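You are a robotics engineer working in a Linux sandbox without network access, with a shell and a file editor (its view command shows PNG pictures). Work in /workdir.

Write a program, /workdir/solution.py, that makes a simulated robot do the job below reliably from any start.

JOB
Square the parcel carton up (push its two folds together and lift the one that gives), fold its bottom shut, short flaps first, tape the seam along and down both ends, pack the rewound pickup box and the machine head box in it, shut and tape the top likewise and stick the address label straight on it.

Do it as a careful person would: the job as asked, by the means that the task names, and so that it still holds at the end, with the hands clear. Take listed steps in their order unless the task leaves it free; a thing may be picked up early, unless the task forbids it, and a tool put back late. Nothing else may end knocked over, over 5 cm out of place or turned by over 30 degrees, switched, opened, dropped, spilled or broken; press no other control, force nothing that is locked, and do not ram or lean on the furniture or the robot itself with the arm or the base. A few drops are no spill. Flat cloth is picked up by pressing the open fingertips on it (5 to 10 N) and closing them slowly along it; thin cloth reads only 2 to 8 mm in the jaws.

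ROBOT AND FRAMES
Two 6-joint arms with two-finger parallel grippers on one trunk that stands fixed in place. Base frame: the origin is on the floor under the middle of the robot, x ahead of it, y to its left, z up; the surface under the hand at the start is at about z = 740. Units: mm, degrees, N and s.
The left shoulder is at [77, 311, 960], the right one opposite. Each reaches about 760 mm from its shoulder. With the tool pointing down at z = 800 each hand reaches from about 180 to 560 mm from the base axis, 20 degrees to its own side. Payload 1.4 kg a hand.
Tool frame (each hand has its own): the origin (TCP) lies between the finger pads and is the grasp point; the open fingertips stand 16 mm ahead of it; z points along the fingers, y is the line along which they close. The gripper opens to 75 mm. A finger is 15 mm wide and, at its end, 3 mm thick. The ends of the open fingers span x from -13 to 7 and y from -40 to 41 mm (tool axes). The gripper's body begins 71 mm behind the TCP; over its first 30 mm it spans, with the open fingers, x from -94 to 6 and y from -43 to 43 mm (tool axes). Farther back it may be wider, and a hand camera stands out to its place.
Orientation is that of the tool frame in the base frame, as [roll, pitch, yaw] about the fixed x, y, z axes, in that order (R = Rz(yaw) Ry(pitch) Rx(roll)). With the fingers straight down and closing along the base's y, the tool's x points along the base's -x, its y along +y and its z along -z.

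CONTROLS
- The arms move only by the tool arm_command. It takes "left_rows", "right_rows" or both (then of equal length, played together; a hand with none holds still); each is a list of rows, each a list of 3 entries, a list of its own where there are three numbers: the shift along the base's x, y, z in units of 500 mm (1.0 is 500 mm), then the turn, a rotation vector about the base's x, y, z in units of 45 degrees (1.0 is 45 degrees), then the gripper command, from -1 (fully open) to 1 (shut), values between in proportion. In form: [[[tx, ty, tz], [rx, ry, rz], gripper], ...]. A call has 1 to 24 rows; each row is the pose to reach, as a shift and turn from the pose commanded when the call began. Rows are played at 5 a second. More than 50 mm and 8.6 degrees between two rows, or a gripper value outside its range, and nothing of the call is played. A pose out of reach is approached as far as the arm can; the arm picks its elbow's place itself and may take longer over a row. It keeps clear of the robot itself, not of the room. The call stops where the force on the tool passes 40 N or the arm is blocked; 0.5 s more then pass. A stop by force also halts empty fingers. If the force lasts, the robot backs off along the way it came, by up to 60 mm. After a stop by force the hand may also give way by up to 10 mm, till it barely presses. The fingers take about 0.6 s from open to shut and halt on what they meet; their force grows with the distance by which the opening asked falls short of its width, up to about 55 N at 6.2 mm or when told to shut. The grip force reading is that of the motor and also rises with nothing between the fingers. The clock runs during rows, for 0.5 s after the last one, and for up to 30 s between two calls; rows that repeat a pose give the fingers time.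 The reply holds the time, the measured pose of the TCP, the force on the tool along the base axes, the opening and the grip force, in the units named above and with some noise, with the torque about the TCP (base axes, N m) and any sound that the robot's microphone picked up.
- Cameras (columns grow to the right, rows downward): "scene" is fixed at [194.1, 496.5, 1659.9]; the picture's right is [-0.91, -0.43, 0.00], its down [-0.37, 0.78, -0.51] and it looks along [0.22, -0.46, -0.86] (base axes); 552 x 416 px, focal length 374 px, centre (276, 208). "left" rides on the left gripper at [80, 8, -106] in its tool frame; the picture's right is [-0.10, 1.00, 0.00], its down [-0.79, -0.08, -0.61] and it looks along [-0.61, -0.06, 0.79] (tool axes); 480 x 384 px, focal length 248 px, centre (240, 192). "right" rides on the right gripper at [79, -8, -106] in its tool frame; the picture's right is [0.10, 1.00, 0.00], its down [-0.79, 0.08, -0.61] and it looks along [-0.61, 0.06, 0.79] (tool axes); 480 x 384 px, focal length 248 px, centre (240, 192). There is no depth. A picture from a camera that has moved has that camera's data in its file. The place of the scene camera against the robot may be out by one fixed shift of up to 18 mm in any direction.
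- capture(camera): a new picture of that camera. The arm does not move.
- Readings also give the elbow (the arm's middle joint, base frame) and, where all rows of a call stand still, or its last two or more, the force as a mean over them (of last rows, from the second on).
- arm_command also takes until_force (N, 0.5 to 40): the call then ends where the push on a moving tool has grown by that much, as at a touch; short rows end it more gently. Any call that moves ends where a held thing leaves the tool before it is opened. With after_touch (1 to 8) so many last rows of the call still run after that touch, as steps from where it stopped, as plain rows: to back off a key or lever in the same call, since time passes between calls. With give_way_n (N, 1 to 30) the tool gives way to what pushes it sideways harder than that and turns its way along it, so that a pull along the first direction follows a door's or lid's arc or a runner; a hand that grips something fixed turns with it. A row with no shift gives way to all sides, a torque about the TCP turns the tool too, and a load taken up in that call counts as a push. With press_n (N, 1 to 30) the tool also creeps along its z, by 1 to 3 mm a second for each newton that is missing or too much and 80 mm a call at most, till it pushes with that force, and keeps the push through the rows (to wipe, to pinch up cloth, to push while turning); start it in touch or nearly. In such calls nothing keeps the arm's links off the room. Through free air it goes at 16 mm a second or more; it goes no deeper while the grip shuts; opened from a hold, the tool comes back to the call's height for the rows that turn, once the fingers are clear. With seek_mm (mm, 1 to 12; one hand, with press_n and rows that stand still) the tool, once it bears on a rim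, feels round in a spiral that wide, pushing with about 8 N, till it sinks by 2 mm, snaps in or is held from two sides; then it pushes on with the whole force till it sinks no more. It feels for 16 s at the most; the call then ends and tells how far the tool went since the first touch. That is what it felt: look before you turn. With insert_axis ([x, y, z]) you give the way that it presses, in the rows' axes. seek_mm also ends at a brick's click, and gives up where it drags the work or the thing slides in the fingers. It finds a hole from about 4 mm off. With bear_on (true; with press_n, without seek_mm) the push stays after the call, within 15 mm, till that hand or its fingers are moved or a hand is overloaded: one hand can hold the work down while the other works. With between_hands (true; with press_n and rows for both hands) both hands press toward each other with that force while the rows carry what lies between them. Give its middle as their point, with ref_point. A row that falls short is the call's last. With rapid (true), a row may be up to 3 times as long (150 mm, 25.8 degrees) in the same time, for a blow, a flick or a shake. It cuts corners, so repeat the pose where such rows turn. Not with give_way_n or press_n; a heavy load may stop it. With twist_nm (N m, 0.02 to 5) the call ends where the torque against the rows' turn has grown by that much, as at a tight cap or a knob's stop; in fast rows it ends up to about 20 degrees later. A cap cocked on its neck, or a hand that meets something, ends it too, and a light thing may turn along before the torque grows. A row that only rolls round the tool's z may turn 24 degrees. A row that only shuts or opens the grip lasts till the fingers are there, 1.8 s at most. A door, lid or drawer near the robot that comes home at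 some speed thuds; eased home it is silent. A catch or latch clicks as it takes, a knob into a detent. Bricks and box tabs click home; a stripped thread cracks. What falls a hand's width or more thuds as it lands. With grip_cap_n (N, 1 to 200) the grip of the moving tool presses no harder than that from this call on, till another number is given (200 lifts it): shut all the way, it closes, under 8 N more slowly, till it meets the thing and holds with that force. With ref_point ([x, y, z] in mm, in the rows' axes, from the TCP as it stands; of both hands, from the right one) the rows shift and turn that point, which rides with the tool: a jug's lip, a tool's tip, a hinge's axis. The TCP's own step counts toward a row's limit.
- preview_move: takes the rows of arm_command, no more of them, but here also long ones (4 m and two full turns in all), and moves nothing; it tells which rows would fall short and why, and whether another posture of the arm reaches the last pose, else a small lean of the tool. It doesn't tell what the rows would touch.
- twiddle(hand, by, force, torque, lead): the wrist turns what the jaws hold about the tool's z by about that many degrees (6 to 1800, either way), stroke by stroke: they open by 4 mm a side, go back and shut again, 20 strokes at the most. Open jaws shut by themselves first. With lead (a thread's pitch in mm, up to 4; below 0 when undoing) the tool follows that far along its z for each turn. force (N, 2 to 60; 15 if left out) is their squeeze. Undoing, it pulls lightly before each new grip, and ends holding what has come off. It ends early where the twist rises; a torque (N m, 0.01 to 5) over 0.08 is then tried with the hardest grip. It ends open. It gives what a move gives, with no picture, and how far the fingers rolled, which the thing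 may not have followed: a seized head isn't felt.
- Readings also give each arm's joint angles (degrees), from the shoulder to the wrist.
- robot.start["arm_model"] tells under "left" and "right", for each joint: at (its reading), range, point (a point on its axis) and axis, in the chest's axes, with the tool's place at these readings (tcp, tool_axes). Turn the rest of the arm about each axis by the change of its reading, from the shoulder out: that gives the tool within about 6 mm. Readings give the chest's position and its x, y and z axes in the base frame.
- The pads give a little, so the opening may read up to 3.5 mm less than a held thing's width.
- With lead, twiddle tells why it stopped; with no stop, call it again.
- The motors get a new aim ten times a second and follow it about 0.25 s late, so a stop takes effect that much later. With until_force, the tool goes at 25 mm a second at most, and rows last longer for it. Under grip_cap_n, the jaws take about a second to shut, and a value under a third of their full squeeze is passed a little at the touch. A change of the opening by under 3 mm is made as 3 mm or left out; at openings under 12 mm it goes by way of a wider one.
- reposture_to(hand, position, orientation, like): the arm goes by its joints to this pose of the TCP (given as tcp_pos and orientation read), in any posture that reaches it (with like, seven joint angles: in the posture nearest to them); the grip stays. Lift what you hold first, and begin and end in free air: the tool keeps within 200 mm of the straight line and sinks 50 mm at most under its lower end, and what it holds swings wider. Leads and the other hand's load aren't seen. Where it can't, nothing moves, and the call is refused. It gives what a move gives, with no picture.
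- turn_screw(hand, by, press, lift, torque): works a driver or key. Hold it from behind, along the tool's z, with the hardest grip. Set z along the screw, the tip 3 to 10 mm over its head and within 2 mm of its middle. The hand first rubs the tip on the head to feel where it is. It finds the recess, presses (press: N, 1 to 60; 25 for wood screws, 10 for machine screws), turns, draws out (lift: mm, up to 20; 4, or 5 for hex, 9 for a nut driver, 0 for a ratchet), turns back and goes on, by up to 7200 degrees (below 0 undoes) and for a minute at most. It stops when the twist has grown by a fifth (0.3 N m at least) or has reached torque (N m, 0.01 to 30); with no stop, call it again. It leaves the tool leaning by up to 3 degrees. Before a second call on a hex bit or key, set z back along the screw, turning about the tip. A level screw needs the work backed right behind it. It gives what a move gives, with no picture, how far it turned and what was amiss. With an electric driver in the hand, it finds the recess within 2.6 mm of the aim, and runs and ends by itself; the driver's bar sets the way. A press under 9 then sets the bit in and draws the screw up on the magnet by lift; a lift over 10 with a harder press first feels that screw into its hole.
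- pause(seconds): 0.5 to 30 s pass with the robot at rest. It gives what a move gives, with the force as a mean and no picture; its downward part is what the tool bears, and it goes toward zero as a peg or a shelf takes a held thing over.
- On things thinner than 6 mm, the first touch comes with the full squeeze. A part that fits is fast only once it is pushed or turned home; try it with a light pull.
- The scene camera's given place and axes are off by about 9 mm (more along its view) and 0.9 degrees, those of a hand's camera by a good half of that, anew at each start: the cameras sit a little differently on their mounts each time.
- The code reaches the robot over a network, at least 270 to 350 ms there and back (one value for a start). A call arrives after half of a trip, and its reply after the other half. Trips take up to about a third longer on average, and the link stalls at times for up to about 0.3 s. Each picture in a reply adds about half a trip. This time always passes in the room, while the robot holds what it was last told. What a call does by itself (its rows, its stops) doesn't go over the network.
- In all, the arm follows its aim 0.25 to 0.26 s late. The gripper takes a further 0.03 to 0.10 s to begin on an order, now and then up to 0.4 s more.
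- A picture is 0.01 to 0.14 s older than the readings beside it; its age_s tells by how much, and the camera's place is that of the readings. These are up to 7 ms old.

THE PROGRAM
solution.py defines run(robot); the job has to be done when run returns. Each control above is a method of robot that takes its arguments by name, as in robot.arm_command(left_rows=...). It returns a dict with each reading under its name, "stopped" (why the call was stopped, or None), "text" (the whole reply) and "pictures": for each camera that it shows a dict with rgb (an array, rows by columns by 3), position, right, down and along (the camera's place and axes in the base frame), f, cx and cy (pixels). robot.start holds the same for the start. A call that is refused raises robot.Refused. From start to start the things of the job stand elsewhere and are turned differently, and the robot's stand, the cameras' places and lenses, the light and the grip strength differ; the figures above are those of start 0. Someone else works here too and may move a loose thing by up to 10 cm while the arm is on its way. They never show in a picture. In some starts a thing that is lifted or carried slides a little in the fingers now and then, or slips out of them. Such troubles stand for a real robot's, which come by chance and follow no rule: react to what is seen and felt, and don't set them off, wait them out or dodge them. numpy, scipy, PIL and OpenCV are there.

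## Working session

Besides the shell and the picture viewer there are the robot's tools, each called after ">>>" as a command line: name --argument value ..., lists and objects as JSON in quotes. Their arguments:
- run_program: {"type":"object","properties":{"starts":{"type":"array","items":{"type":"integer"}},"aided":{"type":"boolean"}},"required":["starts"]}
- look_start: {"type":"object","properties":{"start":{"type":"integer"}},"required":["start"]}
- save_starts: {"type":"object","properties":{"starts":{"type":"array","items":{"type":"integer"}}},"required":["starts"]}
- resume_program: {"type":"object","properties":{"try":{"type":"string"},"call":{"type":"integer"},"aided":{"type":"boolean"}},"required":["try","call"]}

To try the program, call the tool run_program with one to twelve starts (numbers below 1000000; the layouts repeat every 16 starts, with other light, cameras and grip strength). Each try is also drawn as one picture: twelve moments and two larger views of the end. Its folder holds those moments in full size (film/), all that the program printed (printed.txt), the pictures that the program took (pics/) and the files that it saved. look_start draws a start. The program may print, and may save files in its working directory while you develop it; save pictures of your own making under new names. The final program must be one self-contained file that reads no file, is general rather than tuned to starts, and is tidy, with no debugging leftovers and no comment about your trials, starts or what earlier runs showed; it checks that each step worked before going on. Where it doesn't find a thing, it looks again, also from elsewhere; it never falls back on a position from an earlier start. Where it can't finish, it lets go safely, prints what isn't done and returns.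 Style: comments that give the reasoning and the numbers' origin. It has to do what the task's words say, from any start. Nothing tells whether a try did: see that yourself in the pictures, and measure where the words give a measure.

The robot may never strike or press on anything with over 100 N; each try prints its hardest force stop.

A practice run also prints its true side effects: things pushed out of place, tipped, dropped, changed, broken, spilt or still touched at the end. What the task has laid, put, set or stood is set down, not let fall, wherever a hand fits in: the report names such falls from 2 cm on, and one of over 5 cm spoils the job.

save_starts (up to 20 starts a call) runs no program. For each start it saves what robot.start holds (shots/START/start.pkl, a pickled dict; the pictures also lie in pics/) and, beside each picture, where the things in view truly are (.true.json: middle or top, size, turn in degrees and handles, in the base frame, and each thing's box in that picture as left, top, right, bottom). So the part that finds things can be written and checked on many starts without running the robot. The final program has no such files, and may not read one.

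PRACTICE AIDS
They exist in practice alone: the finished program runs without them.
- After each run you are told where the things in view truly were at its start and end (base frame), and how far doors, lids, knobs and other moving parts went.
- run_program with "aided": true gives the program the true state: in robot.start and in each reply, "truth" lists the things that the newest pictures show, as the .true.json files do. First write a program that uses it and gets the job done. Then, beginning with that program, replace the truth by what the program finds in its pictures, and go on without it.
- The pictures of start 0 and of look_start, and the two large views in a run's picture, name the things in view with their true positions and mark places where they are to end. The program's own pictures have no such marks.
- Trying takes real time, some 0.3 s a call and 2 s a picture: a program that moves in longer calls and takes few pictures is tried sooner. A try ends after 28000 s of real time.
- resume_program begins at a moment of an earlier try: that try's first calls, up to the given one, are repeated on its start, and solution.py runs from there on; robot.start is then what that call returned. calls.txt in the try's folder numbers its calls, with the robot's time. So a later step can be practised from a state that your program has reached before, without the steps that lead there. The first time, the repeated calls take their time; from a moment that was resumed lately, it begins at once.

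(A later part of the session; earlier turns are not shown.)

```bash
cd /workdir; ls; wc -l core.py things.py eyes.py plan.py watch.py job.py; grep -E "LABEL|RES|TROUBLE|FAILED" runs/098_*/log.txt | cut -c1-220 | head -120
```

```text
__pycache__
aided.py
core.py
d1.py
d10.py
d11.py
d2.py
d3.py
d4.py
d5.py
d6.py
d7.py
d7a.txt
d7b.txt
d8.py
d9.py
dev.py
dry.py
dry.sh
e20.py
ed.py
ex.py
eyes.py
gun.py
job.py
kin.py
known
lab1.py
lay.py
lib.py
old
pics
plan.py
recs.py
runs
scan.py
shim.py
shots
show.sh
solution.py
sq.py
st.sh
start0
sv.py
t.py
t10.py
t11.py
t12.py
t2.py
t3.py
t4.py
t5.py
t6.py
t7.py
t8.py
t9.py
tab.py
things.py
tools.py
top.txt
v
v1.py
v10.py
v11.py
v12.py
v13.py
v14.py
v15.py
v16.py
v17.py
v18.py
v19.py
v2.py
v20.py
v21.py
v22.py
v23.py
v24.py
v25.py
v26.py
v27.py
v28.py
v29.py
v3.py
v30.py
v31.py
v32.py
v33.py
v34.py
v35.py
v36.py
v37.py
v38.py
v4.py
v40.py
v41.py
v5.py
v6.py
v7.py
v8.py
v9.py
vs.py
watch.py
   459 core.py
    96 things.py
   405 eyes.py
   113 plan.py
   430 watch.py
  1287 job.py
  2790 total
runs/098_start0/log.txt:LABEL left 90 70 -90 side 0 top 898 {'name': 'address label', 'centre': [476.0, 141.0, 868.0], 'size': [76.0, 114.0, 0.0], 'yaw': 91.0, 'tilt': 23, 'foot_top_z': [845.0, 890.0]}
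runs/098_start0/log.txt:RES n90 tilt80 NEW yaw-7.7 d[-2 3] z[-2 11] e[0 -2 1] F[-0 -0 0]
runs/098_start0/log.txt:RES n95 tilt80 MID yaw-7.7 d[-3 3] z[-2 14] e[-0 -1 4] F[1 -1 -0]
runs/098_start0/log.txt:RES n101 tilt70 NEW yaw-7.7 d[-2 -0] z[-2 20] e[-2 -0 3] F[-0 -0 -0]
runs/098_start0/log.txt:RES n106 tilt70 MID yaw-7.7 d[-4 1] z[-2 19] e[-0 -1 3] F[-0 0 -0]
runs/098_start0/log.txt:RES n111 tilt58 NEW yaw-8.7 d[-3 1] z[-3 29] e[-2 -1 4] F[-0 0 -1]
runs/098_start0/log.txt:RES n117 tilt80 OLD yaw-7.7 d[-3 3] z[-2 17] e[-0 -1 4] F[1 -1 -0]
runs/098_start0/log.txt:RES n123 tilt70 OLD yaw-7.7 d[-2 -0] z[-3 21] e[-2 -1 2] F[-0 0 0]
runs/098_start0/log.txt:RES n129 tilt80 NEW yaw-7.7 d[-2 4] z[-2 10] e[-0 -2 -1] F[-0 0 0]
runs/098_start0/log.txt:RES free yaw-4.7 d[-8 -26] z[8 48]
runs/098_start1/log.txt:LABEL left 45 58 -90 side 0 top 898 {'name': 'address label', 'centre': [399.0, 72.0, 862.0], 'size': [76.0, 114.0, 0.0], 'yaw': 129.0, 'tilt': 33, 'foot_top_z': [827.0, 898.0]}
runs/098_start1/log.txt:  TROUBLE the left hand finds no free way @ go:80
runs/098_start1/log.txt:  TROUBLE the left hand finds no free way @ go:80
runs/098_start1/log.txt:RES n91 tilt70 NEW yaw-1.2 d[17 1] z[-2 19] e[1 -5 4] F[-2 3 0]
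runs/098_start1/log.txt:RES n96 tilt70 MID yaw-0.2 d[12 2] z[-2 20] e[1 -1 4] F[-0 0 -0]
runs/098_start1/log.txt:RES n101 tilt58 NEW yaw0.8 d[18 2] z[-1 31] e[1 -7 11] F[-0 2 -0]
runs/098_start1/log.txt:RES n107 tilt80 OLD yaw-2.2 d[12 -3] z[-2 15] e[0 -1 3] F[-0 -0 -0]
runs/098_start1/log.txt:RES n112 tilt70 OLD yaw-1.2 d[11 1] z[-2 22] e[0 -0 4] F[1 -1 -0]
runs/098_start1/log.txt:RES n117 tilt80 NEW yaw-2.2 d[12 -1] z[-2 9] e[0 -1 -1] F[-1 0 0]
runs/098_start1/log.txt:RES free yaw-18.2 d[-19 -30] z[-3 45]
runs/098_start10/log.txt:LABEL left 60 45 -90 side 0 top 898 {'name': 'address label', 'centre': [453.0, 208.0, 827.0], 'size': [76.0, 114.0, 0.0], 'yaw': 122.0, 'tilt': 0, 'foot_top_z': [827.0, 828.0]}
runs/098_start10/log.txt:RES n118 tilt80 NEW yaw10.3 d[-254 181] z[-71 -70] e[-0 0 1] F[1 -0 -0]
runs/098_start10/log.txt:RES n123 tilt80 MID yaw10.3 d[-254 181] z[-71 -70] e[-0 -0 2] F[1 -0 -0]
runs/098_start10/log.txt:RES n128 tilt70 NEW yaw25.3 d[-292 109] z[-71 -70] e[-0 -1 -2] F[-1 1 1]
runs/098_start10/log.txt:RES n133 tilt70 MID yaw25.3 d[-292 109] z[-71 -70] e[-1 -1 2] F[1 -1 -1]
runs/098_start10/log.txt:RES n138 tilt58 NEW yaw25.3 d[-292 -41] z[-71 -70] e[1 -1 -3] F[-2 1 2]
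runs/098_start10/log.txt:RES n144 tilt80 OLD yaw10.3 d[-254 181] z[-71 -70] e[-0 -0 1] F[0 -0 -0]
runs/098_start10/log.txt:RES n149 tilt70 OLD yaw25.3 d[-292 109] z[-71 -70] e[1 -1 3] F[0 -0 -0]
runs/098_start10/log.txt:RES n154 tilt80 NEW yaw10.3 d[-254 181] z[-71 -70] e[-0 -1 1] F[0 -0 0]
runs/098_start10/log.txt:RES free yaw10.3 d[-254 181] z[-71 -70]
runs/098_start12/log.txt:LABEL right -45 58 90 side 0 top 897 {'name': 'address label', 'centre': [360.0, 129.0, 827.0], 'size': [76.0, 114.0, 0.0], 'yaw': 40.0, 'tilt': 0, 'foot_top_z': [827.0, 827.0]}
runs/098_start12/log.txt:  TROUBLE the right hand finds no free way @ go:80
runs/098_start12/log.txt:  TROUBLE the right hand finds no free way @ go:80
runs/098_start12/log.txt:  TROUBLE the right hand finds no free way @ go:80
runs/098_start12/log.txt:RES n107 tilt70 MID yaw29.0 d[424 -84] z[-70 -70] e[1 1 1] F[-2 -1 0]
runs/098_start12/log.txt:RES n112 tilt58 NEW yaw29.0 d[424 -9] z[-70 -70] e[0 1 -1] F[-1 -0 1]
runs/098_start12/log.txt:RES n117 tilt80 OLD yaw29.0 d[424 -44] z[-70 -70] e[-1 2 1] F[-1 -1 0]
runs/098_start12/log.txt:RES n122 tilt70 OLD yaw29.0 d[424 -84] z[-70 -70] e[0 2 3] F[-0 -1 -0]
runs/098_start12/log.txt:RES n127 tilt80 NEW yaw29.0 d[424 -44] z[-70 -70] e[-1 2 0] F[-2 -1 1]
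runs/098_start12/log.txt:RES free yaw29.0 d[424 -44] z[-70 -70]
runs/098_start16/log.txt:LABEL left 90 70 -90 side 20 top 898 {'name': 'address label', 'centre': [481.0, 143.0, 864.0], 'size': [76.0, 114.0, 0.0], 'yaw': 94.0, 'tilt': 31, 'foot_top_z': [836.0, 891.0]}
runs/098_start16/log.txt:RES n91 tilt80 NEW yaw-2.5 d[9 3] z[-2 10] e[0 -1 2] F[-1 0 0]
runs/098_start16/log.txt:RES n96 tilt80 MID yaw-2.5 d[10 2] z[-2 11] e[-0 -1 2] F[-0 -0 0]
runs/098_start16/log.txt:RES n101 tilt70 NEW yaw-2.5 d[8 3] z[-2 14] e[0 -0 3] F[0 -1 -0]
runs/098_start16/log.txt:RES n106 tilt70 MID yaw-2.5 d[9 3] z[-2 14] e[1 -2 3] F[-1 1 0]
runs/098_start16/log.txt:RES n112 tilt58 NEW yaw-1.5 d[5 4] z[-2 17] e[-2 -1 2] F[-0 0 -0]
runs/098_start16/log.txt:RES n118 tilt80 OLD yaw-1.5 d[9 3] z[-8 15] e[1 -1 3] F[-1 1 0]
runs/098_start16/log.txt:RES n123 tilt70 OLD yaw-1.5 d[8 3] z[-8 17] e[1 -0 4] F[1 -1 -0]
runs/098_start16/log.txt:RES n128 tilt80 NEW yaw-2.5 d[10 3] z[-9 11] e[1 -0 3] F[-1 0 1]
runs/098_start16/log.txt:RES free yaw-4.5 d[2 -30] z[-4 51]
runs/098_start21/log.txt:LABEL right -60 58 90 side 20 top 898 {'name': 'address label', 'centre': [395.0, 177.0, 859.0], 'size': [76.0, 114.0, 0.0], 'yaw': 65.0, 'tilt': 32, 'foot_top_z': [827.0, 891.0]}
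runs/098_start21/log.txt:  TROUBLE the right hand finds no free way @ go:80
runs/098_start21/log.txt:  TROUBLE the right hand finds no free way @ go:80
runs/098_start21/log.txt:  TROUBLE the right hand finds no free way @ go:80
runs/098_start21/log.txt:  TROUBLE the right hand finds no free way @ go:80
runs/098_start21/log.txt:RES n100 tilt58 NEW yaw2.3 d[-0 4] z[-2 20] e[-1 0 0] F[1 1 -0]
runs/098_start21/log.txt:RES n105 tilt80 OLD yaw3.3 d[-10 -7] z[47 94] e[14 -4 48] F[-3 -0 -11]
runs/098_start21/log.txt:RES n110 tilt70 OLD yaw8.3 d[17 11] z[54 112] e[0 11 57] F[2 -2 -19]
runs/098_start21/log.txt:RES n115 tilt80 NEW yaw1.3 d[-21 -8] z[33 84] e[18 -10 39] F[-4 1 -10]
runs/098_start21/log.txt:RES free yaw-32.7 d[-62 18] z[-13 65]
runs/098_start26/log.txt:LABEL left 60 45 -90 side 20 top 898 {'name': 'address label', 'centre': [510.0, 223.0, 853.0], 'size': [76.0, 114.0, 0.0], 'yaw': 131.0, 'tilt': 25, 'foot_top_z': [823.0, 883.0]}
runs/098_start26/log.txt:  TROUBLE the left hand finds no free way @ go:80
runs/098_start26/log.txt:  TROUBLE the left hand finds no free way @ go:80
runs/098_start26/log.txt:RES n115 tilt70 NEW yaw3.0 d[13 10] z[-2 14] e[-2 -1 0] F[-0 1 0]
runs/098_start26/log.txt:RES n120 tilt70 MID yaw6.0 d[15 23] z[12 50] e[-4 -14 34] F[-1 4 -4]
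runs/098_start26/log.txt:RES n125 tilt58 NEW yaw2.0 d[12 12] z[-12 19] e[-5 -3 4] F[1 1 -0]
runs/098_start26/log.txt:RES n131 tilt80 OLD yaw3.0 d[-8 6] z[-30 18] e[-0 -1 2] F[-0 1 -0]
runs/098_start26/log.txt:RES n137 tilt70 OLD yaw5.0 d[11 20] z[12 46] e[1 -11 28] F[-2 4 -4]
runs/098_start26/log.txt:RES n143 tilt80 NEW yaw44.0 d[-11 10] z[-8 63] e[-0 -1 2] F[-0 1 0]
runs/098_start26/log.txt:RES free yaw32.0 d[-35 -7] z[-2 54]
runs/098_start28/log.txt:LABEL right -45 58 90 side 20 top 898 {'name': 'address label', 'centre': [371.0, 102.0, 855.0], 'size': [76.0, 114.0, 0.0], 'yaw': 32.0, 'tilt': 27, 'foot_top_z': [827.0, 884.0]}
runs/098_start28/log.txt:  TROUBLE the right hand finds no free way @ go:80
runs/098_start28/log.txt:  TROUBLE the right hand finds no free way @ go:80
runs/098_start28/log.txt:  TROUBLE the right hand finds no free way @ go:80
runs/098_start28/log.txt:  TROUBLE the right hand finds no free way @ go:80
runs/098_start28/log.txt:RES n107 tilt58 NEW yaw-9.1 d[1 -15] z[-8 25] e[1 2 3] F[-1 -0 -0]
runs/098_start28/log.txt:RES n112 tilt80 OLD yaw-5.1 d[-1 -13] z[-8 14] e[0 1 -1] F[-2 -1 -0]
runs/098_start28/log.txt:RES n117 tilt70 OLD yaw-6.1 d[-1 -13] z[-8 19] e[0 -0 0] F[-0 0 0]
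runs/098_start28/log.txt:RES n122 tilt80 NEW yaw-5.1 d[-3 -14] z[-16 14] e[0 2 2] F[-1 -1 -0]
runs/098_start28/log.txt:RES free yaw-6.1 d[-28 8] z[6 53]
runs/098_start3/log.txt:LABEL left 0 58 90 side 0 top 898 {'name': 'address label', 'centre': [570.0, 279.0, 855.0], 'size': [76.0, 114.0, 0.0], 'yaw': -80.0, 'tilt': 30, 'foot_top_z': [827.0, 883.0]}
runs/098_start3/log.txt:  TROUBLE the left hand finds no free way @ go:80
runs/098_start3/log.txt:RES n92 tilt80 MID yaw-0.3 d[2 7] z[-2 8] e[1 -0 0] F[-1 1 -0]
runs/098_start3/log.txt:RES n98 tilt70 NEW yaw-2.3 d[6 -5] z[2 19] e[1 -6 6] F[-1 2 -1]
runs/098_start3/log.txt:RES n103 tilt70 MID yaw-1.3 d[4 1] z[-1 13] e[0 -3 4] F[1 0 -1]
runs/098_start3/log.txt:RES n108 tilt58 NEW yaw-0.3 d[5 3] z[-11 10] e[1 -1 -0] F[-2 1 1]
runs/098_start3/log.txt:RES n114 tilt80 OLD yaw-0.3 d[3 8] z[-14 11] e[1 -1 2] F[-1 1 0]
runs/098_start3/log.txt:RES n120 tilt70 OLD yaw-1.3 d[5 3] z[-3 11] e[1 -1 1] F[-1 0 0]
runs/098_start3/log.txt:RES n126 tilt80 NEW yaw-0.3 d[4 8] z[-12 9] e[1 -0 1] F[-1 1 0]
runs/098_start3/log.txt:RES free yaw-0.3 d[-33 4] z[3 47]
runs/098_start5/log.txt:FAILED stopped in row 3 (right hand): the held thing left the tool; the commanded pose is now the measured one
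```

```bash
cd /workdir; cat lab1.py; grep -n "def \|^class " job.py
```

```text
"""dev: lays the label again and again on the lying tube"""
from aided import *
import job, watch, eyes
GRIPS={0:('left',90,70,-90),1:('left',45,58,-90),5:('right',-60,58,90),10:('left',60,45,-90),12:('right',-45,58,90),4:('right',-30,58,90),2:('left',-30,70,90),3:('left',0,58,90)}
class Lab(Shadow):
    def work(s,step=None):
        k=int(os.getcwd().split('start')[-1]); hand,skew,tilt,roll=GRIPS[k%16]; side=20*(k//16%2)
        for _ in range(6):
            if s.carton: break
            try: s.square_up()
            except Trouble as t: s.troubled(t); s.regroup()
        tube_=s.carton; az=azimuth(tube_.R[:,0]); top=tube_.c[2]+HALF[1]+CARD/2
        real=[tube_.block()]; eyes.ON_PARCEL=watch.ON_PARCEL=top
        def grip(tilt,back=0):
            tip=V(-43-6.5*abs(sin(skew)),-np.clip(skew/60,-1,1)*side,0)-heading(skew)*back
            return Pose(*at_tip(tip,tool(skew,tilt,roll))[:2])
        def target(along,off,turn): return Pose(V(*tube_.c[:2],top)+heading(az)*along+heading(az+90)*off,Rz(az+turn))
        def laying(goal,tilt,course):
            lay=within(goal,grip(tilt)); return [Way(lay.p+Z*up+goal.R[:,0]*on,lay.R,0,FREE) for up,on in course]
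        OLD=[(85,15),(55,15),(25,4),(8,0)]; NEW=[(95,75),(50,50),(14,20),(6,0)]; MID=[(90,40),(50,30),(16,10),(6,0)]
        s.park(OTHER[hand],tube_.c,s.label.p,ways=[Way(*within(s.label,grip(tilt)),30)])
        s.go(hand,Way(*within(s.label,grip(tilt,45)),30)); s.look_at('feeder',hand)
        s.move(hand,Way(*within(s.label,grip(tilt,45)),30),Way(*within(s.label,grip(tilt)),30),step=10); s.grip(hand,0)
        s.shift(hand,-s.label.R[:,0]*30+Z*50,step=6); s.things.pop('overhang'); s.landmarks.pop('feeder',None); s.note('peeled')
        s.say('LABEL',hand,skew,tilt,roll,'side',side,'top',round(top),s.truth['address label'])
        corners=np.array(grid((-57,57),(-38,38),(0,)))-np.outer([0,0,1,1],Z*80)
        cycles=[(80,NEW),(80,MID),(70,NEW),(70,MID),(58,NEW),(80,OLD),(70,OLD),(80,NEW)]
        for n,(lt,course) in enumerate(cycles):
            def path(*o):
                w=laying(target(*o),lt,course); return [w[0],raised(w[-1],6)]
            try: o=s.plan(hand,path,grid((-45,0,45),(-75,-40,0,40,75),range(0,360,15)),s.room('carton'),real,lambda along,off,turn:abs(wrap(turn,90))/15)
            except Trouble as t: s.troubled(t); continue
            goal=target(*o); ways=laying(goal,lt,course); hold=grip(lt)
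            s.park(OTHER[hand],goal.p,ways=ways[::3]) if n==0 else None
            s.carries[hand]=(corners-hold.p)@hold.R,np.zeros(4)
            try: s.go(hand,ways[0])
            except Trouble as t: s.troubled(t); continue
            s.carries[hand]=None; s.move(hand,*ways[1:],step=8)
            s.goal=goal; s.tag='lay'; s.call('capture',camera='scene'); L=s.truth['address label']
            d=(np.array(L['centre'])-goal.p)@goal.R
            s.say(f"RES n{s.n} tilt{lt} {'NEW' if course is NEW else 'MID' if course is MID else 'OLD'} yaw{wrap(L['yaw']-azimuth(goal.R[:,0]),90):.1f} d{I(d[:2])} z{I(np.array(L['foot_top_z'])-top)} e{I(s.error(hand)[0])} F{I(s.exerted(hand))}")
            if n<len(cycles)-1: s.move(hand,*ways[::-1],step=10)
        s.grip(hand,14); s.shift(hand,-ways[-1].R[:,2]*V(1,1,0)*30,step=6); s.shift(hand,Z*50,step=20)
        s.tag='free'; s.call('capture',camera='scene'); L=s.truth['address label']
        s.say(f"RES free yaw{wrap(L['yaw']-azimuth(goal.R[:,0]),90):.1f} d{I(((np.array(L['centre'])-goal.p)@goal.R)[:2])} z{I(np.array(L['foot_top_z'])-top)}")
6:def handle_grip(lean, along, turn):
14:def box_grip(lean, roll, along, turn, aslant=0):
23:def taping(carton, along, up, tilt):
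29:def at_tip(point, R, force=0 * Z, opening=0, tip=TIP):
34:def backed(way, by, opening=None):
39:def raised(way, by, opening=None):
43:def fold_rise(flat, angle):
48:def fold_way(flat, hand, option, fold, angle, newtons=0, down=0):
61:def fold_path(flat, hand, angle, *option):
67:def fold_cost(hand, tilt, skew, off):
71:def pushed(flat, point, by, tip):
82:class Job(Watcher):
83:    def __init__(self, robot):
94:    def best_pushes(self, *skip):
102:        def gap(flat):
105:        def ease(flat):
114:        def pushes(flat):
122:        def tried(before, flat):
132:    def push_plan(self, edge, by, rated=False):
136:        def pushing(tilt, roll):
147:    def push(self, edge, by):
153:    def square_up(self):
165:    def push_open(self):
169:            def pushing(*option):
183:        def both(*stages, step=8):
188:        def tips():
193:        def width():
196:        def level():
261:    def stand_up(self):
268:        def standing_up(along, skew, sign, raised_by, bent, tilts=(0, 25, 50, 70, 90)):
278:        def stand(*option):
283:        def cost(along, skew, sign, raised_by, bent):
329:    def pinch(self, hand):
335:    def on_spot(self):
338:    def drag(self, goal):
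350:    def off_spot(self, mm, degrees):
356:    def bring_to_spot(self):
357:        def dragging(side, skew, sign):
371:    def swing(self, az):
373:        def swinging(skew, tilt, roll):
390:    def roll_over(self):
398:        def course():
404:        def pad(hand, option, station, gap=0, newtons=0, lift=0):
413:            def rolling(*option):
423:        def both(*stages, step=10):
443:    def card(self, *skip):
448:    def bending(self, side, angle, along, skew, sign, moment):
455:    def flare(self, side):
458:        def flaring(*option):
479:    def fold_far(self):
485:        def way(option, angle, newtons=0):
493:        def folding(*option):
518:    def flap_way(self, side, option, angle, tilt, by_tip, force=0 * Z):
526:    def fold_short(self, side):
535:        def ways(option, stages):
538:        def folding(*option):
564:    def fold_near(self):
571:        def ways(option, stages):
574:        def folding(*option):
595:    def let_go(self, hand):
600:    def shut(self):
609:    def fold_long(self):
612:        def corner(skew, sign):
628:        def fin(yaw, lean, off, up, newtons=0):
634:        def flattening(*option):
644:        def turned(angle, moment):
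674:    def gun_way(self, gun, force=0 * Z):
678:    def held_gun(self):
681:    def take_gun(self, grip):
695:    def carry(self, hand, name, width, balls, newtons, middle):
705:    def unload(self, hand, pose):
712:    def put_gun(self, gun):
723:    def rate_gun(self, grip, *places):
727:    def move_gun(self, goal):
731:    def turn_gun(self):
739:        def laid(dx, dy, yaw):
742:        def turning(*option):
745:        def cost(dx, dy, yaw):
757:    def straddle(self, newtons, up=0, lean=0, opening=50):
764:    def tape(self):
783:    def check_strip(self):
792:    def leave_seam(self):
806:    def lay_strip(self):
814:        def at(along, up, tilt, force=0 * Z):
818:        def place():
821:        def roll(*ways, astray=32):
828:        def align():
865:        def pressing(along, off, az, tilt, roll):
912:    def take_box(self, hand, name, grip):
924:    def put_box(self, hand, course, opening=75):
947:    def taking(self, hand, box, grip):
953:    def rate_taking(self, name, hand, grip, places=None):
957:    def packing_course(self, name, hold, end, tip):
967:    def pack(self):
972:        def card():
976:        def packing(name, hold, *turn):
979:        def ease(name, hand, grip):
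983:        def packers(name):
1014:    def check_packed(self, name):
1028:    def count_packed(self, name):
1036:    def bring_near(self, name, packers):
1042:        def corners(scale):
1057:        def first(hand, grip):
1061:        def best_place(hand, grip):
1082:    def stick_label(self):
1084:        def grip(skew, tilt, roll, back=0):
1089:        def target(along, flap, turn):
1092:        def labelling(*option):
1098:        def best_hand():
1127:    def lay_label(self, hand, hold, goal):
1157:    def dab(self, label, places, hands):
1159:        def dabbing(az, tilt, roll):
1170:    def press_label(self):
1183:    def choose_spot(self):
1189:        def seam(x, y):
1192:        def cost(x, y):
1206:    def next_step(self):
1240:    def let_go_safely(self):
1262:    def regroup(self):
1271:    def work(self, step=None):
```

```bash
cd /workdir; sed -n 1080,1287p job.py
```

```text
    # ------------------------------------------------------------ the label

    def stick_label(self):
        """Peels the label off by the end that overhangs the feeder's lip, and lays it on a long flap."""
        def grip(skew, tilt, roll, back=0):
            """In the label's frame, x toward the feeder. The lip lies 20 mm from the free end."""
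            tip = V(-43 - 6.5 * abs(sin(skew)), -np.clip(skew / 60, -1, 1) * 20, 0) - heading(skew) * back
            return Pose(*at_tip(tip, tool(skew, tilt, roll))[:2])

        def target(along, flap, turn):
            return Pose(self.carton.top(along, flap * 28), self.carton.R @ Rz(turn))

        def labelling(*option):
            take = Way(*within(self.label, grip(*option[:3])), 30)
            lay = Way(*within(target(*option[3:]), grip(*option[:3])), 30)
            return [Way(*within(self.label, grip(*option[:3], 45)), 30), take, raised(take, 70),
                    raised(lay, 70), raised(lay, 18)]

        def best_hand():
            scores = {hand: self.rate(hand, [labelling(*o) for o in options], self.room('carton'),
                                      self.things['carton']).max() for hand in HANDS}
            return max((min(scores[hand], 10), hand == 'left', hand) for hand in HANDS)

        # Coming from the side, the finger's straight edge has to face the feeder.
        options = [o for o in grid(range(-105, 106, 15), (45, 58, 70), (90, -90), (-40, 0, 40), (1, -1), (0, 180))
                   if o[0] * o[2] <= 0]
        for _ in range(3):
            if best_hand()[0] > 6:
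                break
            self.swing(azimuth(self.carton.R[:, 0]) - 25)
        carton, hand = self.carton, best_hand()[2]
        boxes, near = self.room('carton'), self.things['carton']
        option = self.plan(hand, labelling, options, boxes, near,
                           lambda skew, tilt, roll, along, *_: abs(skew) / 30 + (70 - tilt) / 6 + abs(along) / 15)
        self.park(OTHER[hand], carton.c, self.label.p, ways=labelling(*option)[2:4])
        self.go(hand, labelling(*option)[0])
        self.confirm('feeder', hand)
        self.move(hand, *labelling(*option)[:2], step=10)
        self.note('at label')
        self.grip(hand, 0)
        away = -self.label.R[:, 0]
        self.shift(hand, away * 30 + Z * 45, step=6)
        self.shift(hand, away * 30 + Z * 50, step=15)
        self.landmarks.pop('feeder', None)
        self.note('peeled')
        self.lay_label(hand, grip(*option[:3]), target(*option[3:]))

    def lay_label(self, hand, hold, goal):
        """The label hangs, so its far end touches first and is drawn flat. It hardly sticks yet, and is laid
        anew if it is askew. It clings to the finger, too, so the other hand presses on it while that leaves."""
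        corners = np.array(grid((-57, 57), (-38, 38), (0,))) - np.outer([0, 0, 1, 1], Z * 65)
        aim = goal
        for last in False, False, True:
            lay = within(aim, hold)
            course = [Way(lay.p + Z * up + aim.R[:, 0] * on, lay.R, 0, FREE) for up, on in [(85, 15), (55, 15), (25, 4), (8, 0)]]
            self.carries[hand] = (corners - hold.p) @ hold.R, np.zeros(4)
            self.go(hand, course[0])
            self.carries[hand] = None
            self.move(hand, *course[1:], step=6)
            label = self.see_laid_label(goal)
            self.note('laid')
            if last or abs((label.p - goal.p) @ goal.R[:, 1]) < 10 and label.R[:, 0] @ goal.R[:, 0] > cos(3.5):
                break
            self.move(hand, *course[::-1], step=6)
            aim = within(goal, within(inverse(label), aim))
        self.label_on = label
        try:
            self.dab(label, [(42, 0), (28, 0)], [OTHER[hand]])
        except Trouble as trouble:
            self.troubled(trouble)
        self.note('pinned')
        self.grip(hand, 14)
        self.shift(hand, -lay.R[:, 2] * V(1, 1, 0) * 30, step=6)
        self.shift(hand, Z * 50, step=20)
        self.move(OTHER[hand], raised(self.want[OTHER[hand]], 30))
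        self.note('released')

    def dab(self, label, places, hands):
        """Presses on these places of the label and stays on the last. Returns which of the hands does it."""
        def dabbing(az, tilt, roll):
            return [at_tip(label.p + label.R @ V(x, y, up - 1), tool(az, tilt, roll), -Z * 6 * (not up))
                    for x, y in places for up in (12, 0, 12)][:-1]

        options, boxes, near = grid(range(-180, 180, 30), (15, 30, 45, 60), (-90, 0, 90)), self.room('carton'), self.things['carton']
        hand = max(hands, key=lambda hand: self.rate(hand, [dabbing(*option) for option in options], boxes, near).max())
        option = self.plan(hand, dabbing, options, boxes + self.arm(OTHER[hand]), near, lambda az, tilt, roll: tilt / 10)
        self.go(hand, raised(dabbing(*option)[0], 20))
        self.move(hand, *dabbing(*option), step=12)
        return hand

    def press_label(self):
        """Dabs the label down where it is seen to lie, and sees that it has stayed there."""
        self.find('label', reach=45)
        hand = self.dab(self.label_on, [(0, 0), (42, 24), (42, -24), (-42, -24), (-42, 24)], HANDS)
        self.move(hand, raised(self.want[hand], 60))
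        self.note('labelled')
        self.find('carton')
        self.find('label', reach=45)
        if abs(self.label_on.R[:, 0] @ self.carton.R[:, 0]) < cos(6):
            print('The label is not quite straight.')

    # ------------------------------------------------------------ the whole job

    def choose_spot(self):
        """Both arms work best on a carton near the robot, its seam about toward the left shoulder.
        It must stand on the table, clear of the board, with room for the gun at its left end."""
        board, feeder = self.things['board'], self.things['feeder']
        outline = np.array(grid((-114, -57, 0, 57, 114), (-79, 0, 79), (0,)))

        def seam(x, y):
            return azimuth(BASE['left'] - V(x, y, 0)) + 1

        def cost(x, y):
            carton = Carton(V(x, y, TABLE + ON_BOTTOM), Rz(seam(x, y)), ON_BOTTOM, 0)
            foot = V(x, y, TABLE + 10) + outline @ carton.R.T
            tight = (max(32 - clearance(foot, 0, board, 0), 0)
                     + max(55 - clearance(np.vstack([carton.at(150, 0, -14), foot]), 0, feeder, 0), 0))
            # Swung round to be laid over, it also slides some 20 mm to the left.
            swung = carton.at(-105, 0, 10 - ON_BOTTOM) + (outline + X * 125) @ Rz(98).T
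            arm = arm_balls('right', *within(taping(carton, 135, -13, 39), TAPING), 22)[:2]
            return (np.hypot(x - 157, y) + 10 * tight + max(10 - clearance(swung, 0, board + feeder, 0), 0)
                    + 2 * max(20 - clearance(*arm, BODY, 0), 0))

        x, y = min(grid(max(self.edge + 92, 360) + V(0, 15, 30), range(-300, -119, 10)), key=lambda o: cost(*o))
        self.spot, self.seam = V(x, y, TABLE), seam(x, y)

    def next_step(self):
        """What is to be done follows from what has been seen, so a step that hasn't worked comes up again."""
        carton, flaps = self.carton, self.flaps
        if self.gun_home is None:
            return self.turn_gun,
        place = self.gun_home if self.checked == 2 else self.gun_rest
        astray = (np.linalg.norm(middle_of('gun', place) - middle_of('gun', self.gun)) > 25
                  or self.gun.R[:, 0] @ place.R[:, 0] < cos(14))
        if self.holding and (self.held['right'] or not astray or self.rate_gun(TAPING, self.gun) > 5):
            return self.tape,
        if self.checked < self.taped:
            return self.check_strip,
        if self.taped == 2 and 'press_label' not in self.done:
            return (self.press_label,) if self.label_on else (self.stick_label,)
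        if astray:
            return self.move_gun, place
        if self.taped == 2:
            return None
        if carton is None:
            return self.square_up,
        if carton.R[2, 2] < .5:
            return self.stand_up,
        if self.taped and carton.foot == ON_FLAPS:
            return (self.swing, 98) if azimuth(carton.R[:, 0]) > 108 and self.done[-2:] != ['swing'] * 2 else (self.roll_over,)
        unfolded = [side for side in ('left', 'right') if flaps[side] < 50]
        if self.off_spot(*[(28, 4.5), (45, 14), (28, 9)][len(unfolded)]):
            return self.bring_to_spot,
        for side, most in ('far', 30), ('near', 14):
            if unfolded and side in self.pinched or flaps[side] > (7 if unfolded else most):
                return self.flare, side
        if self.taped and len(self.packed) < len(GOODS):
            return self.pack,
        return (self.fold_short, unfolded[0]) if unfolded else (self.shut,)

    def let_go_safely(self):
        """Takes all force off, and sets down what a hand carries. A hand that keeps the flaps shut stays."""
        self.stretch = .06
        for hand in HANDS[self.holding:]:
            name = self.held[hand]
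            if name and self.opening(hand) < (10 if name == 'gun' else GOODS[name][1] - 6.5):
                self.unload(hand, within(Pose(*self.pose(hand)), inverse(self.hold)))
                self.lost.add(name)
            if not self.held[hand]:
                self.load[hand], self.carries[hand] = (0.0, 0 * Z), None
            self.move(hand, Way(*self.pose(hand), push=FREE))
            if not self.held[hand] and self.opening(hand) > .9:
                self.grip(hand, min(self.opening(hand) + 30, 75))
        for hand in HANDS[self.holding:]:
            if clearance(*arm_balls(hand, *self.want[hand][:3])[:2], self.room()) < 20:
                self.move(hand, backed(raised(self.want[hand], 25), 25 * (not self.held[hand])), step=15)
        for hand, name in self.held.items():
            if name in GOODS:
                self.put_box(hand, [Pose(self.goods[name].p + Z * 28, self.goods[name].R), self.goods[name]])
            elif name and not self.holding:
                self.put_gun(self.gun_home if self.checked == 2 and self.rate_gun(self.hold, self.gun_home) > 5 else self.gun_rest)

    def regroup(self):
        self.let_go_safely()
        for name in sorted(self.lost - {'carton'}):
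            self.find(name, HANDS[self.holding:], 220)
            if name in GOODS and self.in_carton(self.goods[name].p):
                self.count_packed(name)
        if not self.holding:
            self.find('carton')

    def work(self, step=None):
        tries, failures, step = Counter(), Counter(), step or self.next_step()
        while step:
            key = step[0].__name__, self.taped, len(self.packed), *[arg for arg in step[1:] if isinstance(arg, str)]
            tries[key] += 1
            if tries[key] > {'square_up': 8, 'bring_to_spot': 8, 'tape': 7, 'pack': 9, 'stick_label': 4, 'regroup': 20}.get(key[0], 5):
                raise Trouble(f'{key[0]} does not succeed')
            self.setbacks = failures[key]
            self.begin(step)
            try:
                step[0](*step[1:])
                self.done.append(key[0])
                step = self.next_step()
            except Trouble as trouble:
                self.troubled(trouble)
                failures[key] += not isinstance(trouble, Moved)
                step = self.next_step() if isinstance(trouble, Moved) else (self.regroup,)
```

```bash
cd /workdir; cat plan.py; grep -n "label\|overhang" eyes.py watch.py things.py
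```

```text
from eyes import *


# ---------------------------------------------------------------- planning

class Trouble(Exception):
    """A step didn't work."""


class Moved(Trouble):
    """A thing isn't where it was."""


class Planner(Arms):
    """Chooses among ways of doing a thing by the room that they leave, and travels round what is known."""

    def __init__(self, robot):
        super().__init__(robot)
        self.things = {}  # name: the boxes that it takes up
        self.carries = {h: None for h in HANDS}  # balls round what a hand holds, in its axes
        self.eye = np.array(robot.start['pictures']['scene']['position']) if 'scene' in robot.start['pictures'] else None
        self.setbacks = 0  # how often the present step has failed

    def room(self, *skip):
        return BODY + [box for name, boxes in self.things.items() if name not in skip for box in boxes]

    def arm(self, hand, *ways):
        """The arm at these ways, or where it is; the robot's own guard wants 40 mm between the hands."""
        return [box for way in ways or [self.want[hand]] for box in grown(arm_boxes(hand, *way[:3]), 12)]

    def rate(self, hand, paths, boxes, touched=(), held=None):
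        """The least of joint margin and clearance along each path. Only the fingertips may come
        near the touched boxes, which are given for all ways of a path at once or for each one."""
        p, R = (np.array([[way[i] for way in path] for path in paths]) for i in (0, 1))
        score = 1.5 * ik(hand, p, R)[1].min(1)
        able = score > 0
        for k, way in enumerate(paths[0]):
            P, radii, _ = arm_balls(hand, p[able, k], R[able, k], way.opening)
            palm = np.r_[hand_points(hand, 0)[0][:, 2] < -30, [True] * 6]
            near = touched[k] if touched and isinstance(touched[0], list) else touched
            gap = np.minimum(clearance(P, radii, boxes, -1e3), clearance(P[:, palm], radii[palm], near) + 4)
            if held is not None:
                load = p[able, k, None] + held[0] @ np.swapaxes(R[able, k], 1, 2)
                gap = np.minimum(gap, clearance(load, held[1], boxes, -1e3))
            score[able] = np.minimum(score[able], gap)
        return score

    def plan(self, hand, path, options, boxes, touched=(), cost=None, held=None, then=()):
        """The option whose path has the most room; beyond 22 mm (15 degrees) only its cost counts."""
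        score = self.rate(hand, [path(*option) for option in options], boxes, touched, held)
        merit = (np.minimum(score, 22) + .02 * np.minimum(score, 50) + 3 * np.minimum(score - 4, 0)
                 - [cost(*option) if cost else 0 for option in options])
        if self.setbacks > 1:  # what has failed twice is tried a little differently
            merit += np.random.default_rng(self.setbacks).normal(0, 1.5, len(options))
        ranked = np.argsort(-merit)[:8]
        best = next((i for i in ranked if score[i] > -6 and self.reaches(hand, path(*options[i]), then)), ranked[0])
        self.planned(hand, path, options[best], score[best])
        return options[best]

    def planned(self, hand, path, option, score):
        if score < -6:
            raise Trouble(f'the {hand} hand finds no room for {path.__name__}')

    def route(self, hand, way, boxes):
        ways = self.want[hand], fill(self.want[hand], way)
        return find_route(hand, *[ik(hand, w.p, w.R)[0] for w in ways], max(w.opening for w in ways), boxes, self.carries[hand])

    def go(self, hand, way):
        """Through free air, round everything that is known."""
        way = fill(self.want[hand], way)
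        for _ in range(3):
            route = self.route(hand, way, self.room() + self.arm(OTHER[hand]))
            if route is None:
                break
            route = np.vstack([route[1:-1:2], route[-1:]])
            if not self.play({hand: [Way(p, R, way.opening, FREE) for p, R in zip(*fk(hand, route))]}):
                if hand in self.adrift:
                    self.set_command(hand, *self.sent[hand])
                return
        raise Trouble(f'the {hand} hand finds no free way')

    def play(self, paths):
        stopped = super().play(paths)
        if stopped and stopped != 'out of reach':
            raise Trouble(stopped)
        return stopped

    def against(self, hand, ways, step=8):
        """Plays ways while the other hand, which holds the carton, takes up their level force."""
        rows, hold = self.line(hand, ways, step, 5), self.want[OTHER[hand]]
        holds = [hold._replace(push=hold.push + wrench(-w.push[:3] * V(1, 1, 0), (w.p - hold.p) * V(1, 1, 0)))
                 for w in rows]
        stopped = self.play({hand: rows, OTHER[hand]: holds})
        self.want[OTHER[hand]] = hold
        return stopped

    def park(self, hand, *points, ways=()):
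        """Takes a hand out of the scene camera's sight of these points, and off these ways of the other one."""
        side, now = 1 if hand == 'left' else -1, ik(hand, *self.want[hand][:2])[0]
        rays = np.array([unit(point - self.eye) for point in points])

        def parking(az, out, up, tilt):
            return [Way(BASE[hand] + heading(side * az) * out + Z * up, tool(side * az, tilt), 75)]

        def cost(*option):
            way = parking(*option)[0]
            P, radii, _ = arm_balls(hand, way.p, way.R, 75)
            gap = np.linalg.norm(np.cross(P[:, None] - self.eye, rays), axis=-1).min(1) - radii
            return np.maximum(40 - gap, 0).sum() / 10 + np.abs(ik(hand, way.p, way.R)[0] - now).max() / 15

        options = [(az, *rest) for az in range(-10, 81, 10) for rest in [(215, 10, 0), (260, 50, 10)]]
        boxes = self.room() + grown(self.arm(OTHER[hand], *ways), 25)
        self.go(hand, parking(*self.plan(hand, parking, options, boxes, cost=cost))[0])
eyes.py:96:def label_faces(z, x, y, yaw):
eyes.py:97:    return prism(placed(x, y, z, yaw), oblong(-57, 57, -38, 38), 0, 0, 'white', 'label')
eyes.py:100:def held_label_faces(x, y, yaw):
eyes.py:101:    """The label with one half down on the parcel, and the other rising to the fingers."""
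eyes.py:104:    return [Face(np.vstack([a, b[::-1]]), 'white', 'label') for a, b in zip(rims, rims[1:])]
eyes.py:109:            + label_faces(TABLE + 87, x, y, yaw))
watch.py:15:         'label': Looks(functools.partial(label_faces, ON_PARCEL), range(0, 180, 10), ON_PARCEL)}
watch.py:16:AT_START = [name for name in LOOKS if name != 'label']
watch.py:73:        self.packed, self.taped, self.label_on, self.lost = [], 0, None, set()
watch.py:132:        if name == 'label' or name in self.goods and self.in_carton(self.goods[name].p):
watch.py:238:            self.label = placed(x, y, top, yaw)
watch.py:239:            self.things[name] = [Box(self.label.p + self.label.R @ V(26, 0, -38), self.label.R, (118, 120, 75))]
watch.py:240:            self.things['overhang'] = [Box(self.label.p - self.label.R[:, 0] * 46, self.label.R, (34, 86, 14))]
watch.py:241:        elif name == 'label':
watch.py:242:            self.label_on = placed(x, y, top, yaw)
watch.py:351:        return {'gun': self.gun, 'feeder': self.label, 'label': self.label_on, **self.goods}[name]
watch.py:409:    def see_laid_label(self, goal):
watch.py:410:        """Where the label is that a hand has brought down for this goal."""
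watch.py:412:        found = seek([self.view('scene')], held_label_faces, turns, ON_PARCEL, goal.p, 40, LOOSE, self.scenery('label'))
watch.py:415:            raise Trouble('the label has not come along')
```

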